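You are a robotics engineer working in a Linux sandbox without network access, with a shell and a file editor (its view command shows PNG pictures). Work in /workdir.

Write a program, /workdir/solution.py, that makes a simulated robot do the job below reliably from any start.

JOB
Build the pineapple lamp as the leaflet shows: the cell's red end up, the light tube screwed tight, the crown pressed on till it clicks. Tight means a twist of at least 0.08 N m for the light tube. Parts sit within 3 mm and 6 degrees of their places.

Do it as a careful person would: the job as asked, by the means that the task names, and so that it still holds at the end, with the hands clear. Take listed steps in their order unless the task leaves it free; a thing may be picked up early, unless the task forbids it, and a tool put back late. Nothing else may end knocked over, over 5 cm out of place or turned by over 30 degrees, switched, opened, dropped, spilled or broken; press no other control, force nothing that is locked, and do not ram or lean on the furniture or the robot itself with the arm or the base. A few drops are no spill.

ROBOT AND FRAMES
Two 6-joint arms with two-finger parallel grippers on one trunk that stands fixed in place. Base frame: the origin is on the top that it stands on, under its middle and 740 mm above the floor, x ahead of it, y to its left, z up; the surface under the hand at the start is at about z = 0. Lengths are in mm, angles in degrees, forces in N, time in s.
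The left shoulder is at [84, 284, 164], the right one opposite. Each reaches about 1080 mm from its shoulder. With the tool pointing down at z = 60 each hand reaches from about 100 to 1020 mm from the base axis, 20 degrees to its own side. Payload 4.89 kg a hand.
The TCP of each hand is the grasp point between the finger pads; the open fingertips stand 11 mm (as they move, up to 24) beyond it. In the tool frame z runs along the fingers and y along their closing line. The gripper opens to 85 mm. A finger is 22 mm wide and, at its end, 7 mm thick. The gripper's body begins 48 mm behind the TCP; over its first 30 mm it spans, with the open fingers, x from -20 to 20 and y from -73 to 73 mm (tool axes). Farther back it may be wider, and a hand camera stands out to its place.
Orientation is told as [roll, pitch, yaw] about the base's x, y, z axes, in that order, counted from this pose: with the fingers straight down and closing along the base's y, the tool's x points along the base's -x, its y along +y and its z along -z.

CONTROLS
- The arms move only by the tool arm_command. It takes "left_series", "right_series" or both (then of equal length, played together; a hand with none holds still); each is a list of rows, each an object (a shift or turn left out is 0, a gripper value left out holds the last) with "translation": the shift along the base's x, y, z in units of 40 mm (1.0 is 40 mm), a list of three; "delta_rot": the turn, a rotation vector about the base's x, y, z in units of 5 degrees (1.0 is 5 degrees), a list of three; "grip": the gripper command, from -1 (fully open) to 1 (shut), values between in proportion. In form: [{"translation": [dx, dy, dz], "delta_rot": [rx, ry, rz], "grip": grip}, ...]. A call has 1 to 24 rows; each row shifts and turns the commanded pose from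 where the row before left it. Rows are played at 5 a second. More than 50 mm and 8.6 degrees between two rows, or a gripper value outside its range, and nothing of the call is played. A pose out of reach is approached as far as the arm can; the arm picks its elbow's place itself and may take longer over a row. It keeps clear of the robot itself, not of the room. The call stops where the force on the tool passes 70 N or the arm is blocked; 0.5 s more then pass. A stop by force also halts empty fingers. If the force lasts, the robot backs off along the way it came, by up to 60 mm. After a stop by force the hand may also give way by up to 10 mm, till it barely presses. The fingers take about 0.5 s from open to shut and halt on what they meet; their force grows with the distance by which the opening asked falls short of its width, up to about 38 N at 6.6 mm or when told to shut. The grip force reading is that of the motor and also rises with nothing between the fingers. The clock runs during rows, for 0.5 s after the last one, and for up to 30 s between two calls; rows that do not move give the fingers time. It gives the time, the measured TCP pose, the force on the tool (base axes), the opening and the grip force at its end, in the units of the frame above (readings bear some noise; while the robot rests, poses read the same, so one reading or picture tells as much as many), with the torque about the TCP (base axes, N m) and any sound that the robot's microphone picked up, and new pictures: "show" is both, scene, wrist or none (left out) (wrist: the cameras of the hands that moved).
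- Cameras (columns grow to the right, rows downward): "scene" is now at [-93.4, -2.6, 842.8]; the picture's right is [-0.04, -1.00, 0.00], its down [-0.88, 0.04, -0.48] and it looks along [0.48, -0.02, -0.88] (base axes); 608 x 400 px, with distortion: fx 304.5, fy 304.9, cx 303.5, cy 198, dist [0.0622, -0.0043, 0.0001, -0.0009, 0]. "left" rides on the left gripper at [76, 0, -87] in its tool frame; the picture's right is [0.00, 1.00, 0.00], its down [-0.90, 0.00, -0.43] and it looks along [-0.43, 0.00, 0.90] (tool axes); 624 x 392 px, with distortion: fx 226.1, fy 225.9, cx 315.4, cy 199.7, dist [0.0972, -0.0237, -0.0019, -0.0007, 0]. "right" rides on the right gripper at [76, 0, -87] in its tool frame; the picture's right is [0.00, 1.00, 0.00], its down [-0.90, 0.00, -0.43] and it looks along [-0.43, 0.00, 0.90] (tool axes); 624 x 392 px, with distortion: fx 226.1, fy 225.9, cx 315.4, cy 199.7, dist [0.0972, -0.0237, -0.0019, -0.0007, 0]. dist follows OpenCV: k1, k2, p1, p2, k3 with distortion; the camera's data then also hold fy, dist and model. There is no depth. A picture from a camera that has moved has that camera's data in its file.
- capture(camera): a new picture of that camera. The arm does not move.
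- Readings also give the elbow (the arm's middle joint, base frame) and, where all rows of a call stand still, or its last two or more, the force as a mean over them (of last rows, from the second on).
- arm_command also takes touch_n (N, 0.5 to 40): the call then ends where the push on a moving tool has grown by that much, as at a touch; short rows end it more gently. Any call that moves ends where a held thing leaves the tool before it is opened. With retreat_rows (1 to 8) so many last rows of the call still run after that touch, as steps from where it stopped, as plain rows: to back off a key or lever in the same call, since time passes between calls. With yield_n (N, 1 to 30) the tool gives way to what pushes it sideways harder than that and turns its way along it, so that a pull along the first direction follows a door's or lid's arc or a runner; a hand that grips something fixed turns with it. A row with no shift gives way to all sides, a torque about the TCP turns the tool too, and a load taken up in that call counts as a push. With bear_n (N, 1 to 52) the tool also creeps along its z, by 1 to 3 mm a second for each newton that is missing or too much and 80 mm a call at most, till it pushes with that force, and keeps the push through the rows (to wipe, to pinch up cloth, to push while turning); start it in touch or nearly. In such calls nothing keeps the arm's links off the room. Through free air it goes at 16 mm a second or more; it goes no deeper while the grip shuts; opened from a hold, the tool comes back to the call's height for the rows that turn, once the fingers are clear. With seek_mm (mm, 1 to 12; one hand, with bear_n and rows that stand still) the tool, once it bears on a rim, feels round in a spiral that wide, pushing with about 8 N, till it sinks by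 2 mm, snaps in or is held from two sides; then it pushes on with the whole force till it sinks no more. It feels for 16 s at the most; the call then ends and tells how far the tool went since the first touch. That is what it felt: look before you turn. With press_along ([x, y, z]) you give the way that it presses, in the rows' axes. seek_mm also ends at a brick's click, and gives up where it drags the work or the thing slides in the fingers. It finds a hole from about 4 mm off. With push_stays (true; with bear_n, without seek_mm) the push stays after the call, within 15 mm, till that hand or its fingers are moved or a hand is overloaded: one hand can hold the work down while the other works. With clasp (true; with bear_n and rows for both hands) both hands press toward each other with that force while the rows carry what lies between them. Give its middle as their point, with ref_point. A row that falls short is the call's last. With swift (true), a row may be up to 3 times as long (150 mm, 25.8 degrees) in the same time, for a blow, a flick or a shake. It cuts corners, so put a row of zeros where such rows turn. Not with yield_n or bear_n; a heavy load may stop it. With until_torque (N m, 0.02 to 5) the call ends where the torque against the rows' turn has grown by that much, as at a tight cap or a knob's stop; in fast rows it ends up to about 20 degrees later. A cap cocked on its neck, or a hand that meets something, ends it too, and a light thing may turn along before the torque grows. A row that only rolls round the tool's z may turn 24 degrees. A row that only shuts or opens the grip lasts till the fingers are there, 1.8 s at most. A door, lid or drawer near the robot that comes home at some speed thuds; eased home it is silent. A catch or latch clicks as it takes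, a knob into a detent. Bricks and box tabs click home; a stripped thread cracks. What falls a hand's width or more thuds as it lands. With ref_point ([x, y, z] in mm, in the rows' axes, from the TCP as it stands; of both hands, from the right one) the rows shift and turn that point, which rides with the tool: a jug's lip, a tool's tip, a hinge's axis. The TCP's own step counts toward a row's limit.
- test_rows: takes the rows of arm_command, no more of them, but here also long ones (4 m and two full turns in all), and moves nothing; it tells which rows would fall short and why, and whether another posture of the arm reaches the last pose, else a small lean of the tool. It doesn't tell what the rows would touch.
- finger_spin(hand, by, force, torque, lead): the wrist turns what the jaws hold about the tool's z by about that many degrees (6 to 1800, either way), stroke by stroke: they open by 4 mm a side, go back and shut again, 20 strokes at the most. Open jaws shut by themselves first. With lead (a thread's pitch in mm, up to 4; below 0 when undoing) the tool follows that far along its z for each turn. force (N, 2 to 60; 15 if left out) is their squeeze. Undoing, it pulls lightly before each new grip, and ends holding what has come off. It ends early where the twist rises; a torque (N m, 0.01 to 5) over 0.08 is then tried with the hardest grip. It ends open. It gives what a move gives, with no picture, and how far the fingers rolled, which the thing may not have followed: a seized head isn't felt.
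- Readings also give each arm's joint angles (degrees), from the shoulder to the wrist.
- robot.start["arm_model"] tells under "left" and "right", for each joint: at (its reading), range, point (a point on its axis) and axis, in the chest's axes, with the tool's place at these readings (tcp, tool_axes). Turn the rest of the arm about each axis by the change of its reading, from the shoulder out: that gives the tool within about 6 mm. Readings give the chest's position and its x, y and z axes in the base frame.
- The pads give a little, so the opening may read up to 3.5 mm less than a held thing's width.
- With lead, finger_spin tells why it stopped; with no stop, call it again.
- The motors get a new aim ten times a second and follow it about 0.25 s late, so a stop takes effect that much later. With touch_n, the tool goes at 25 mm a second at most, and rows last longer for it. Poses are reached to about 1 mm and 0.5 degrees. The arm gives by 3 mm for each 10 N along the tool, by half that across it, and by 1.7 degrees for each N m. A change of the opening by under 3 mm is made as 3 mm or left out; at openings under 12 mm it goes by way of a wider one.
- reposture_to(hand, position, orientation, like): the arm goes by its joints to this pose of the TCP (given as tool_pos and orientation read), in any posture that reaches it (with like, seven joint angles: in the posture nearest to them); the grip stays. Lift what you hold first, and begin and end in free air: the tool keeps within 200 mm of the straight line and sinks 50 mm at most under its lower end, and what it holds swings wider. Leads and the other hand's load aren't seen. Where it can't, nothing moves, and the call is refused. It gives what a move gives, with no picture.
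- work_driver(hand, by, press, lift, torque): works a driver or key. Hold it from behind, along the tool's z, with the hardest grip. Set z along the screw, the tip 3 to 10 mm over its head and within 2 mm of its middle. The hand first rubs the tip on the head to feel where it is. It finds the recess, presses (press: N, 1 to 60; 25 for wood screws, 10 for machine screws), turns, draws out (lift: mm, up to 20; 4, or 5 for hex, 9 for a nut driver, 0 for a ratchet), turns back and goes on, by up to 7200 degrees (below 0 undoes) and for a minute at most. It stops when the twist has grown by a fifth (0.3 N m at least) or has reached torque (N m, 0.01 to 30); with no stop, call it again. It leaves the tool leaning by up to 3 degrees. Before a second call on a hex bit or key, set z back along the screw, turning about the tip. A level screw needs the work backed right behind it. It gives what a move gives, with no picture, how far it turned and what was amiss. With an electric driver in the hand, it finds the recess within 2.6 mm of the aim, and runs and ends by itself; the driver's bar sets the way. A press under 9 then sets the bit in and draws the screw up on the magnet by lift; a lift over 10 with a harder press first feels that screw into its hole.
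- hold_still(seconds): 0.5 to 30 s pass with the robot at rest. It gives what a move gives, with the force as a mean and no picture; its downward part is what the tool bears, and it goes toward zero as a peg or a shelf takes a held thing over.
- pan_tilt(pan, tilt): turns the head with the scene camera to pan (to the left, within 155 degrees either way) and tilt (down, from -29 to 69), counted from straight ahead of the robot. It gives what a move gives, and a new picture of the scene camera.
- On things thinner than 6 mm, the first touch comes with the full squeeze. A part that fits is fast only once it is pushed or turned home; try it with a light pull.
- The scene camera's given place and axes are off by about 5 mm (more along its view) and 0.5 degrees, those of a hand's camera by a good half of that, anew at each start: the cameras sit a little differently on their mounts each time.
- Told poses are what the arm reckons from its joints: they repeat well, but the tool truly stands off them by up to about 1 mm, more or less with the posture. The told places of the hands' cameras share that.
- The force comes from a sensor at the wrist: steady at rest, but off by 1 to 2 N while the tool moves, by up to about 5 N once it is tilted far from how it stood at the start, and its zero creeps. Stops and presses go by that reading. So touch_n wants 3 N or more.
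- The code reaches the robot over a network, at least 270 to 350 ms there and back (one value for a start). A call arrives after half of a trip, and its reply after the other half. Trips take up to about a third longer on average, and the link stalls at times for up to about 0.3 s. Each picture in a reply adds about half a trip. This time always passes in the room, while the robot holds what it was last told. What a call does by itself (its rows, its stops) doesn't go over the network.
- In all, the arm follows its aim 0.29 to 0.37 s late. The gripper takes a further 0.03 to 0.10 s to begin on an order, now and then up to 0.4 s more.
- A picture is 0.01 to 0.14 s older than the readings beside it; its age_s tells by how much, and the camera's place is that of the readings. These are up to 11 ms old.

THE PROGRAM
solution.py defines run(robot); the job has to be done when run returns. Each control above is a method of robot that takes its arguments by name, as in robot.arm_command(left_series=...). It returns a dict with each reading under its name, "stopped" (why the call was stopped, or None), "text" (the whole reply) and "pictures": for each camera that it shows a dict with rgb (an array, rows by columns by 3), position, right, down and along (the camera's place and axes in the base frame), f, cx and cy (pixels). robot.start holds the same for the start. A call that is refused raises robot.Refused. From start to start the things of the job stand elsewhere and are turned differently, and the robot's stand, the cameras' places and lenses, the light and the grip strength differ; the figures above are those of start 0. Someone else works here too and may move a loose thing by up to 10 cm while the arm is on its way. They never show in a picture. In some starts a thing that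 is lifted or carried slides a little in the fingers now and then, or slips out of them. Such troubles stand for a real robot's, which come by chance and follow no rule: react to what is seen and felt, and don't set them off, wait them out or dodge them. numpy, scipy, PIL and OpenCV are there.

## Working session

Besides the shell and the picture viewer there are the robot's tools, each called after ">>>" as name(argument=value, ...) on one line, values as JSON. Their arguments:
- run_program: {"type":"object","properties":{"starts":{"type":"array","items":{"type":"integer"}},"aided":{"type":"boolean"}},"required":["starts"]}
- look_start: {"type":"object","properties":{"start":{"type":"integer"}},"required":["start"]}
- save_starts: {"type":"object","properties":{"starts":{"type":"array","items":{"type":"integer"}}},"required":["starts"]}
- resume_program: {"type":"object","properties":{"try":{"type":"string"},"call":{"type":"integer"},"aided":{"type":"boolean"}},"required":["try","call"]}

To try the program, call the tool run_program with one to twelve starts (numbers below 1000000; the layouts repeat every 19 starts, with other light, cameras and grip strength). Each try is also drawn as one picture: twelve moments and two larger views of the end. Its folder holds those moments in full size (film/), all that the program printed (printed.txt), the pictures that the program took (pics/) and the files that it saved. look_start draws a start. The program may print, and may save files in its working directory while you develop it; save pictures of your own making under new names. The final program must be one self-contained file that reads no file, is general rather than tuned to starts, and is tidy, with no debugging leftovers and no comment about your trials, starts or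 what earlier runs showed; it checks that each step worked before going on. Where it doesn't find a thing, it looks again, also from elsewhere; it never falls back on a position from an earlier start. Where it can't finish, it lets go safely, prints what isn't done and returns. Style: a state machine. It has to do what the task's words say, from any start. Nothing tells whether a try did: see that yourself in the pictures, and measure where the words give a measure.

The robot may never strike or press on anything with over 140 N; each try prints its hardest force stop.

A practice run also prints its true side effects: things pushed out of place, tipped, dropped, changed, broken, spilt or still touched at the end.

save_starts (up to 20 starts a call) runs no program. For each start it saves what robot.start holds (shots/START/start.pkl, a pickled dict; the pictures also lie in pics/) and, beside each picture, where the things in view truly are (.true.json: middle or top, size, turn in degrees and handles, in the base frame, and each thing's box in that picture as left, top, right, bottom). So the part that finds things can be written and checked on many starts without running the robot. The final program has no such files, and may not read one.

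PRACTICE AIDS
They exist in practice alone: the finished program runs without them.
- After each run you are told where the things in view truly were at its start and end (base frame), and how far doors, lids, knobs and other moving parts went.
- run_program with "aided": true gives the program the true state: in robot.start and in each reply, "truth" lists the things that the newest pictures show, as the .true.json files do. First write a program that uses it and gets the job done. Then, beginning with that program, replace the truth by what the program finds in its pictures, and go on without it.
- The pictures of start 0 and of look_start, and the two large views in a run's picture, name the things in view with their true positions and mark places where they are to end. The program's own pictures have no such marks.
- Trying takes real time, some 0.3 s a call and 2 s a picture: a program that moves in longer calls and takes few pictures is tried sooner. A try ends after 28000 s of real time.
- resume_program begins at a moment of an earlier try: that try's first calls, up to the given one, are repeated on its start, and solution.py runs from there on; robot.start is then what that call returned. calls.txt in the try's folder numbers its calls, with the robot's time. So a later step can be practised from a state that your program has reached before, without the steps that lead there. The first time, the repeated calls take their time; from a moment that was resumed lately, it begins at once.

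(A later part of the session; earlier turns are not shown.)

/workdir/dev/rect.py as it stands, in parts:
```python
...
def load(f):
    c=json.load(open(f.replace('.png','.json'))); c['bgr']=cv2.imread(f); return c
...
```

View /workdir/v/m1.png

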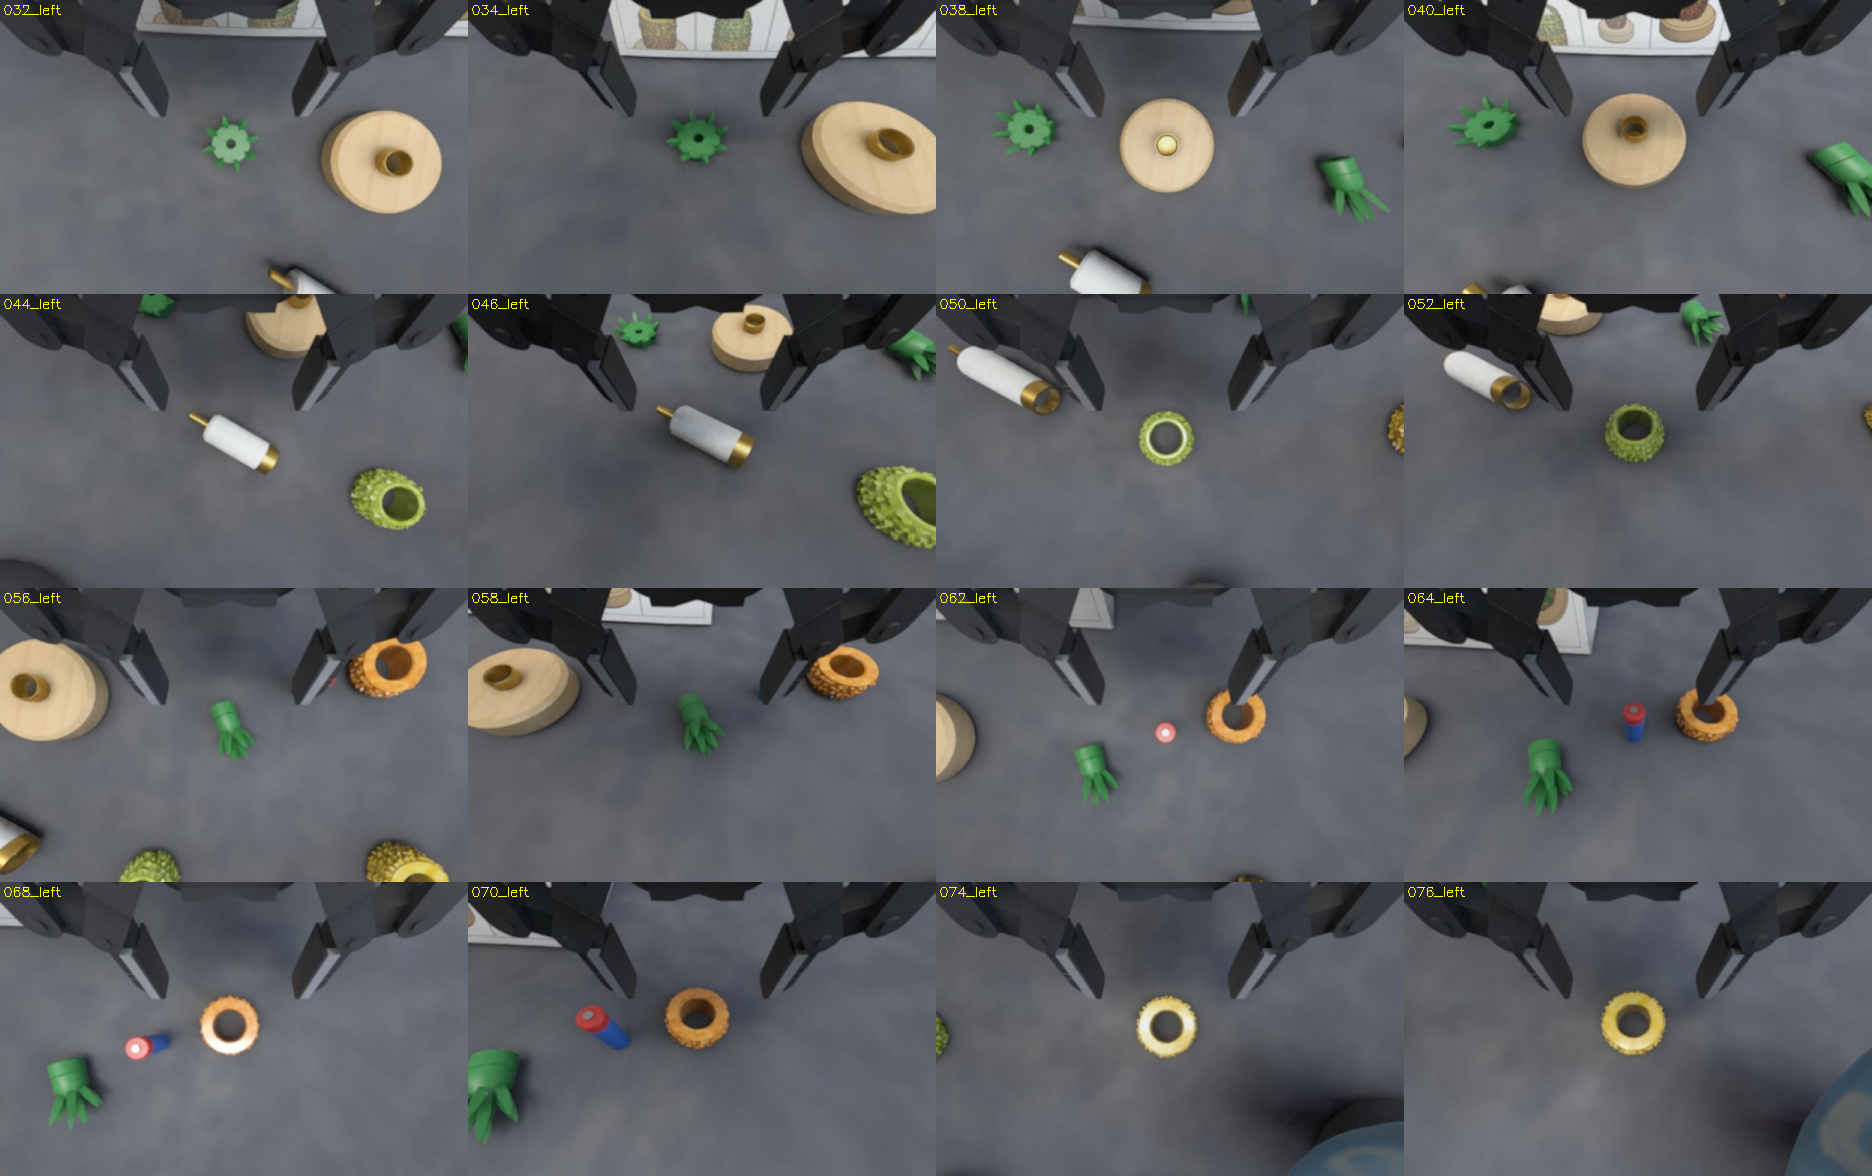

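View /workdir/v/m2.png

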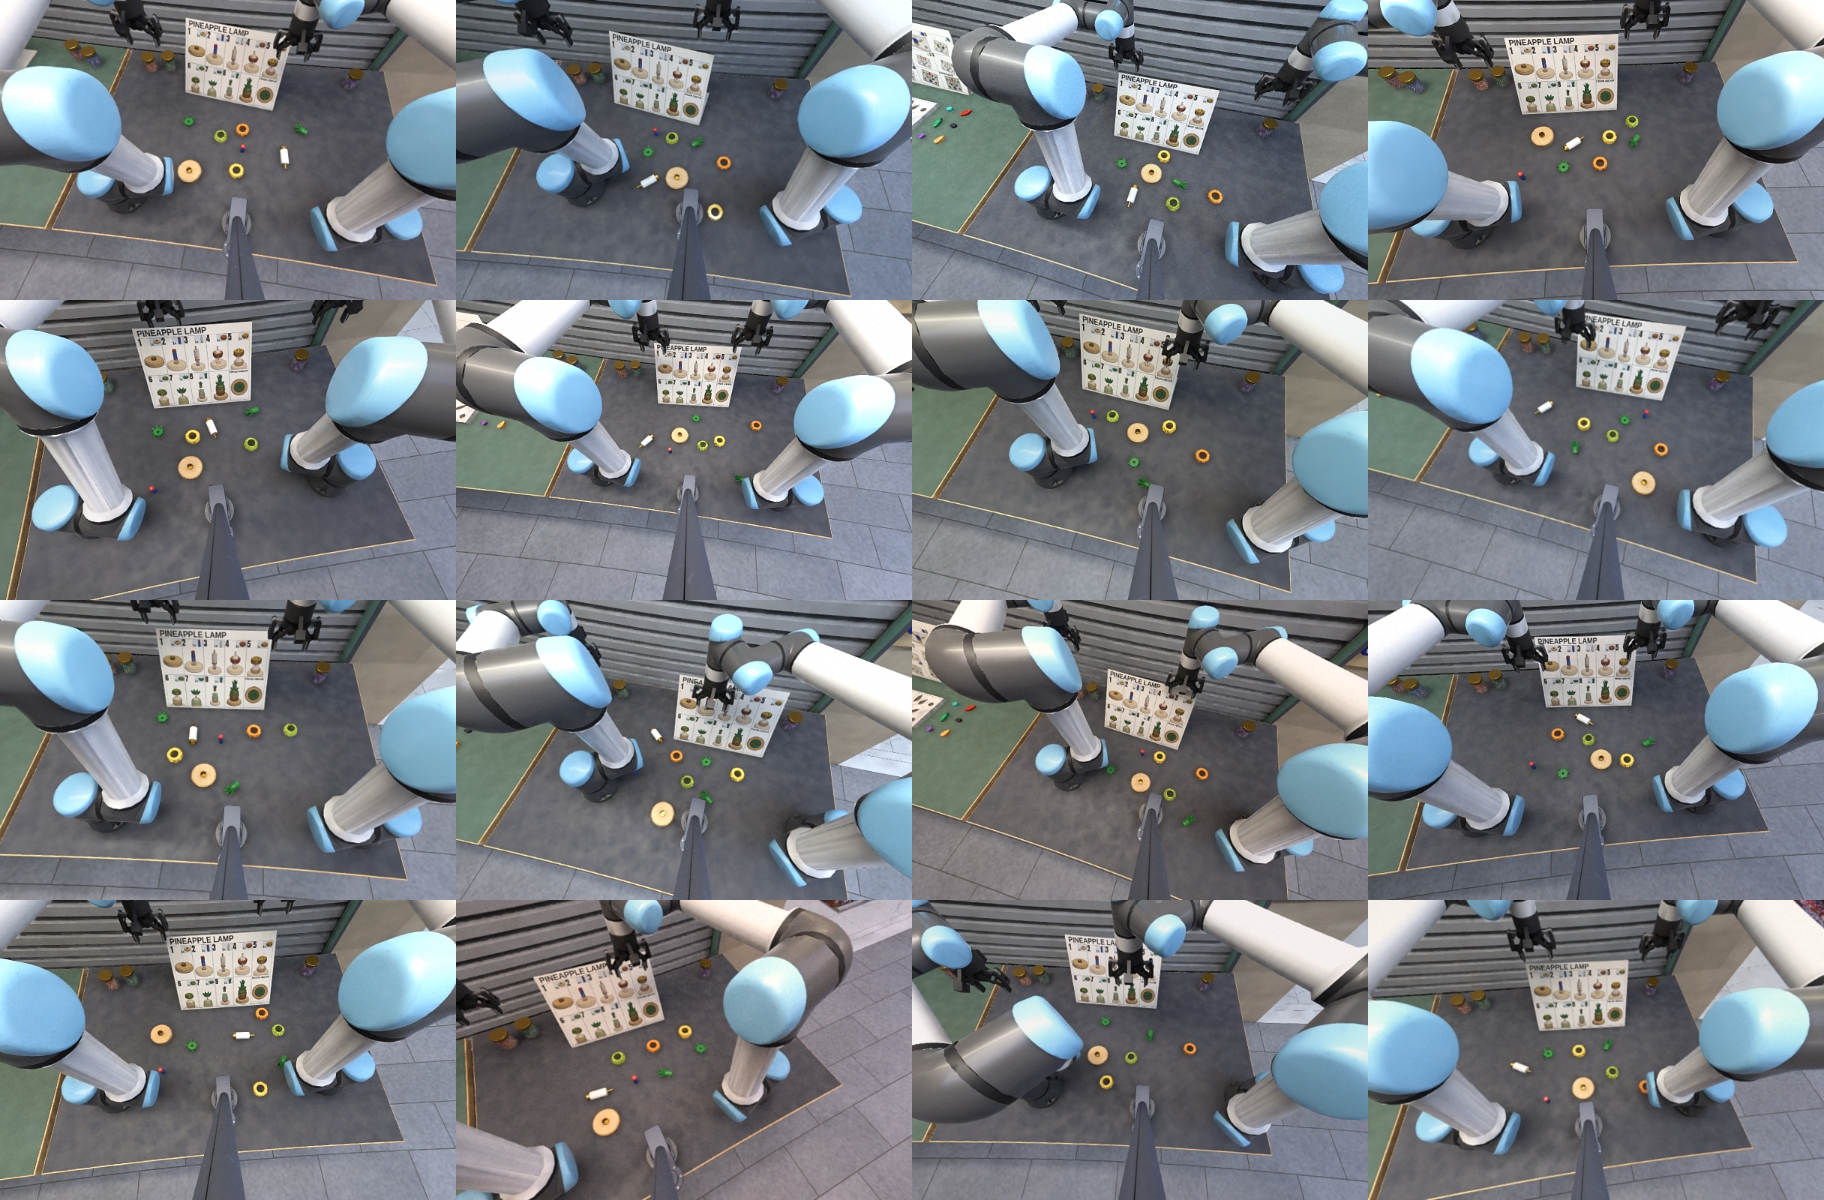

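```bash
cd /workdir && python3 - <<'E'
import pickle,numpy as np
for s in range(20):
    d=pickle.load(open(f'shots/{s}/start.pkl','rb'))
    print(s,d['left_tool_pos'],d['left_orientation'],d['right_tool_pos'],d['right_orientation'],d['head pan, tilt'])
print([ (j['range']) for j in d['arm_model']['right']['joints']] if 'joints' in d['arm_model']['right'] else d['arm_model']['right'])
print({k:(v if k!='rgb' else (v.shape,v.dtype)) for k,v in d['pictures']['scene'].items()})
E
tail -32 runs/012_start0/solution.py; tail -25 runs/011_start0/printed.txt | cut -c1-260; head -5 runs/011_start0/calls.txt | cut -c1-200
```

```text
0 [568.0, 372.9, 340.5] [0.0, 0.0, 0.0] [546.7, -126.4, 256.4] [0.0, 0.0, 0.0] [-2.3, 61.4]
1 [513.6, 381.8, 305.4] [0.0, 0.0, -0.1] [546.1, -127.4, 274.3] [0.0, 0.0, -0.1] [7.6, 64.6]
2 [489.3, 509.6, 310.3] [0.0, 0.0, -0.2] [560.5, -26.8, 323.6] [0.0, 0.0, 0.0] [6.1, 65.7]
3 [639.2, 280.6, 251.0] [-0.1, 0.0, 0.0] [543.4, -292.1, 296.8] [0.0, 0.0, 0.0] [15.3, 59.2]
4 [492.4, 360.4, 304.4] [0.0, 0.1, 0.0] [586.1, -177.0, 326.9] [0.0, 0.0, 0.0] [-2.4, 62.3]
5 [641.1, 90.4, 251.1] [0.0, 0.0, 0.1] [503.1, -447.3, 310.6] [0.0, 0.0, 0.0] [-9.7, 67.3]
6 [557.8, 228.4, 306.1] [0.0, 0.0, 0.0] [591.9, -168.7, 318.1] [0.0, 0.0, 0.0] [7.8, 67.8]
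7 [558.2, 510.0, 303.7] [0.0, 0.0, 0.0] [474.5, 6.9, 257.6] [0.0, 0.0, 0.0] [13.5, 67.4]
8 [535.4, 264.2, 247.8] [0.0, 0.0, 0.0] [609.0, -253.9, 331.0] [0.1, 0.1, 0.0] [15.6, 67.1]
9 [639.3, 277.5, 309.6] [0.0, 0.0, 0.0] [539.8, -154.2, 307.3] [0.0, 0.0, 0.0] [3.0, 63.4]
10 [488.4, 565.2, 250.4] [0.0, 0.0, 0.0] [387.9, 24.6, 252.4] [0.0, 0.0, 0.0] [12.7, 63.4]
11 [551.8, 560.7, 305.3] [0.0, 0.0, 0.0] [474.7, 9.4, 264.4] [0.0, -0.1, 0.0] [17.0, 64.1]
12 [531.5, 180.2, 261.8] [-0.1, 0.1, 0.0] [544.4, -239.7, 269.1] [0.0, 0.0, 0.0] [-5.4, 64.3]
13 [556.0, 221.5, 280.3] [0.0, -0.1, 0.0] [560.8, -212.4, 351.7] [-0.1, 0.1, -0.1] [-4.2, 69.2]
14 [609.5, 340.1, 246.4] [0.0, 0.0, 0.0] [540.0, -151.0, 307.7] [0.1, 0.0, 0.0] [-27.0, 60.2]
15 [366.5, 548.4, 266.3] [0.0, 0.0, 0.0] [385.4, 53.2, 313.2] [0.1, -0.1, -0.1] [2.5, 65.9]
16 [549.4, 114.1, 346.0] [0.0, 0.0, 0.0] [521.3, -320.3, 324.1] [0.0, 0.0, 0.0] [-7.7, 62.3]
17 [472.5, 474.5, 287.9] [0.0, 0.0, 0.0] [559.6, -33.3, 250.6] [0.0, 0.0, 0.0] [14.1, 65.0]
18 [526.0, 365.3, 346.3] [0.0, 0.0, 0.0] [551.2, -102.2, 314.7] [0.0, 0.0, 0.0] [4.7, 63.1]
19 [660.7, 362.3, 311.2] [0.0, 0.0, 0.0] [555.4, -79.1, 313.9] [0.1, 0.0, 0.0] [3.9, 64.6]
{'at': [21.63, 12.91, 0.0, 80.35, 93.27, 89.93, 21.63], 'range': [[-170.0, 170.0], [-95.0, 112.0], [0.0, 0.0], [2.0, 164.0], [-66.0, 273.0], [-170.0, 170.0], [-175.0, 175.0]], 'point': [[60.0, -420.0, 0.0], [9.1, -291.7, 0.0], [9.1, -291.7, 0.0], [145.7, -378.5, 414.3], [509.5, -234.3, 392.0], [462.7, -116.2, 392.0], [555.6, -79.2, 292.1]], 'axis': [[0.0, 0.0, 1.0], [-0.3686, 0.9296, 0.0], [0.0, 0.0, 0.0], [-0.3686, 0.9296, 0.0], [0.3686, -0.9296, 0.0], [-0.9296, -0.3686, -0.0002], [-0.0002, 0.0012, -1.0]], 'slides': [False, False, False, False, False, False, False], 'tcp': [555.6, -79.1, 150.0],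 'tool_axes': [[-1.0, 0.0, 0.0002], [0.0, 1.0, 0.0012], [-0.0002, 0.0012, -1.0]]}
{'position': array([-97.4,   4.3, 839.3]), 'right': array([ 0.0686, -0.9976,  0.    ]), 'down': array([-0.9009, -0.062 , -0.4295]), 'along': array([ 0.4285,  0.0295, -0.9031]), 'f': 312.1, 'cx': 303.5, 'cy': 198.0, 'fy': 312.4, 'dist': array([ 0.0622, -0.0043,  0.0001, -0.0009,  0.    ]), 'model': 'radial', 'age_s': 0.08, 'rgb': ((400, 608, 3), dtype('uint8'))}
    for a in ('ua','el','fa','w1','w2','w3','body','cam','kn','kn2','tip'):
        if a not in('ua','el','fa'):
            for b in ('base','sh','ua'): out[a,b]=capd(c[a],c[b])
        if a in('body','cam','kn','kn2','tip'): out[a,'fa']=capd(c[a],c['fa'])
        if a=='cam': out[a,'w1']=capd(c[a],c['w1'])
        for b in MAST: out[a,b]=capd(c[a],MAST[b])
        for b in ('base','sh','ua','el'): out[a,'o'+b]=capd(c[a],o[b])
        out[a,'table']=np.minimum(c[a][0][:,2],c[a][1][:,2])-c[a][2]+100
    return q,out
def run(robot):
    b=Bot(robot); h='left'; rng=np.random.default_rng(0)
    P=np.array([350,-830,380,-70,0.])
    b.move('right',[480,-400,380]); b.move('right',P[:3],frames(P)[0],v=True)
    b.move(h,[350,830,380],rot('z',70)@R0,v=True)
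    for pan,tilt in((0,65),(60,40),(-60,40),(130,40),(-130,40),(0,25)): b.upd(robot.pan_tilt(pan=pan,tilt=tilt))
    H=np.array([260,60,200,0,0.]); b.move(h,[450,400,380]); b.move(h,[350,100,380]); b.move(h,H[:3],R0)
    print(b.last['left_joint angles'],solve(H,h)[0])
    data=[]
    lo=np.array([-170,-95,5,-66,15,-172]); hi=np.array([170,112,163,273,165,172])
    while len(data)<700:
        T=rng.uniform([-120,-420,20,-200,-80],[450,450,260,200,60])
        if len(data)%2: T[:2]=rng.uniform([-100,-150],[120,250]); T[4]*=.5
        S=H+np.linspace(0,1,240)[:,None]*(T-H)
        q,o=pairs(S,h,P); m=np.min([v for k,v in o.items() if k!=('cam','w1')],0)
        ok=((q>lo)&(q<hi)).all(1); n=len(S) if ok.all() else np.argmin(ok)
        if m[:n].min()>10: continue
        i1=np.argmax(m[:n]<-12) if m[:n].min()<-12 else np.argmin(m[:n]); i0=max(3,np.argmax(m<50))
        if i1-i0<5: continue
        t=np.r_[0,i0/3,2*i0/3,np.linspace(i0,i1,22)]/239; S=H+t[:,None]*(T-H); R=frames(S)
        rows=[{'translation':((S[i+1,:3]-S[i,:3])/40).tolist(),'delta_rot':(np.degrees(Rot.from_matrix(R[i+1]@R[i].T).as_rotvec())/5).tolist()} for i in range(24)]
        data.append((S,robot.test_rows(left_series=rows)['text']))
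    pickle.dump(data,open('probe.pkl','wb'))
corners [355.27 -36.12   2.59] [369.98 -31.05  18.14]
move [346.45 -39.16  27.48] [346.5, -39.0, 27.4] [0.3, -45.0, 18.8] F [1.0, 0.5, -0.8] T [-0.07, 0.06, 0.02] o 55.5 0.1  246.7
grip 0 [346.4, -38.9, 27.3] [0.3, -44.9, 18.8] F [1.0, 0.2, -0.5] T [-0.05, 0.07, 0.02] o 24.1 38.2  248.1
   leaf crown [344.0, -40.0, 185.0] -70.0 84 [164.0, 206.0] 
   leaf crown [386.0, 132.0, 188.0] -65.0 1 [158.0, 219.0] 
   leaf crown [385.0, 132.0, 151.0] -65.0 1 [121.0, 181.0] 
move [397.99 136.13 128.73] [398.2, 136.4, 137.4] [0.1, 39.3, 18.8] F [-0.8, 0.0, 1.3] T [0.02, -0.1, 0.02] o 23.7 37.2 {'stopped': 'stopped in row 9 (left hand): the force on the tool changed by as much as was asked; the c'} 263.6
   leaf crown [386.0, 132.0, 138.0] -65.0 1 [108.0, 168.0] 
move [398.2 136.4 136.2] [398.3, 136.4, 137.2] [0.1, 39.4, 18.7] F [-1.0, 0.6, 3.7] T [-0.05, -0.07, 0.08] o 23.7 38.1  265.7
move [398.2 136.4 135. ] [398.6, 136.4, 137.1] [0.0, 39.6, 18.7] F [-1.3, 0.3, 6.8] T [-0.09, 0.03, 0.06] o 23.7 37.9  266.8
move [398.2 136.4 133.8] [398.4, 136.4, 137.0] [0.0, 39.6, 18.7] F [-0.6, 0.3, 10.4] T [-0.08, -0.01, 0.07] o 23.7 37.9  267.9
move [398.2 136.4 132.6] [399.0, 136.4, 136.7] [0.0, 39.7, 18.7] F [-2.1, 0.4, 13.6] T [-0.11, 0.11, 0.07] o 23.7 37.4  269.1
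move [398.2 136.4 131.4] [399.1, 136.3, 136.6] [0.0, 39.7, 18.7] F [-1.4, 0.0, 16.5] T [-0.08, 0.14, 0.04] o 23.7 37.8  270.2
move [398.2 136.4 130.2] [398.8, 136.1, 135.9] [-0.1, 40.0, 18.7] F [-2.6, 0.0, 21.0] T [-0.15, 0.26, 0.04] o 23.7 38.1 {'heard': 'snap'} 271.3
move [398.2 136.4 129. ] [398.8, 136.4, 135.8] [-0.3, 40.1, 18.6] F [-2.8, -2.2, 23.3] T [-0.22, 0.3, 0.04] o 23.7 37.7  272.5
move [398.2 136.4 127.8] [398.9, 136.2, 135.8] [-0.1, 40.1, 18.7] F [-3.0, -0.1, 26.8] T [-0.17, 0.33, 0.03] o 23.7 38.1  273.6
move [398.2 136.4 126.6] [398.9, 136.4, 135.8] [-0.3, 40.2, 18.5] F [-4.3, -1.8, 30.5] T [-0.26, 0.49, 0.03] o 23.7 37.9  274.7
move [398.2 136.4 125.4] [399.1, 136.3, 135.8] [-0.2, 40.1, 18.6] F [-4.1, -0.2, 33.1] T [-0.21, 0.51, 0.0] o 23.7 38.1  275.8
move [398.2 136.4 124.2] [399.2, 136.2, 135.7] [-0.1, 40.2, 18.7] F [-5.6, 0.5, 39.9] T [-0.18, 0.52, 0.0] o 23.7 37.8  276.9
move [398.2 136.4 123. ] [399.4, 136.4, 135.6] [-0.1, 40.3, 18.7] F [-6.4, 0.6, 43.5] T [-0.18, 0.53, 0.0] o 23.7 37.6  278.1
   leaf crown [387.0, 132.0, 137.0] -65.0 0 [107.0, 166.0] 
grip 32 [399.3, 136.4, 135.7] [-0.2, 40.3, 18.6] F [-1.0, -0.1, 0.0] T [0.05, -0.11, 0.01] o 32.6 0.0  281.3
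1 2.4 s arm_command
2 4.3 s arm_command
3 7.5 s arm_command
4 8.8 s arm_command
5 10.3 s arm_command
```

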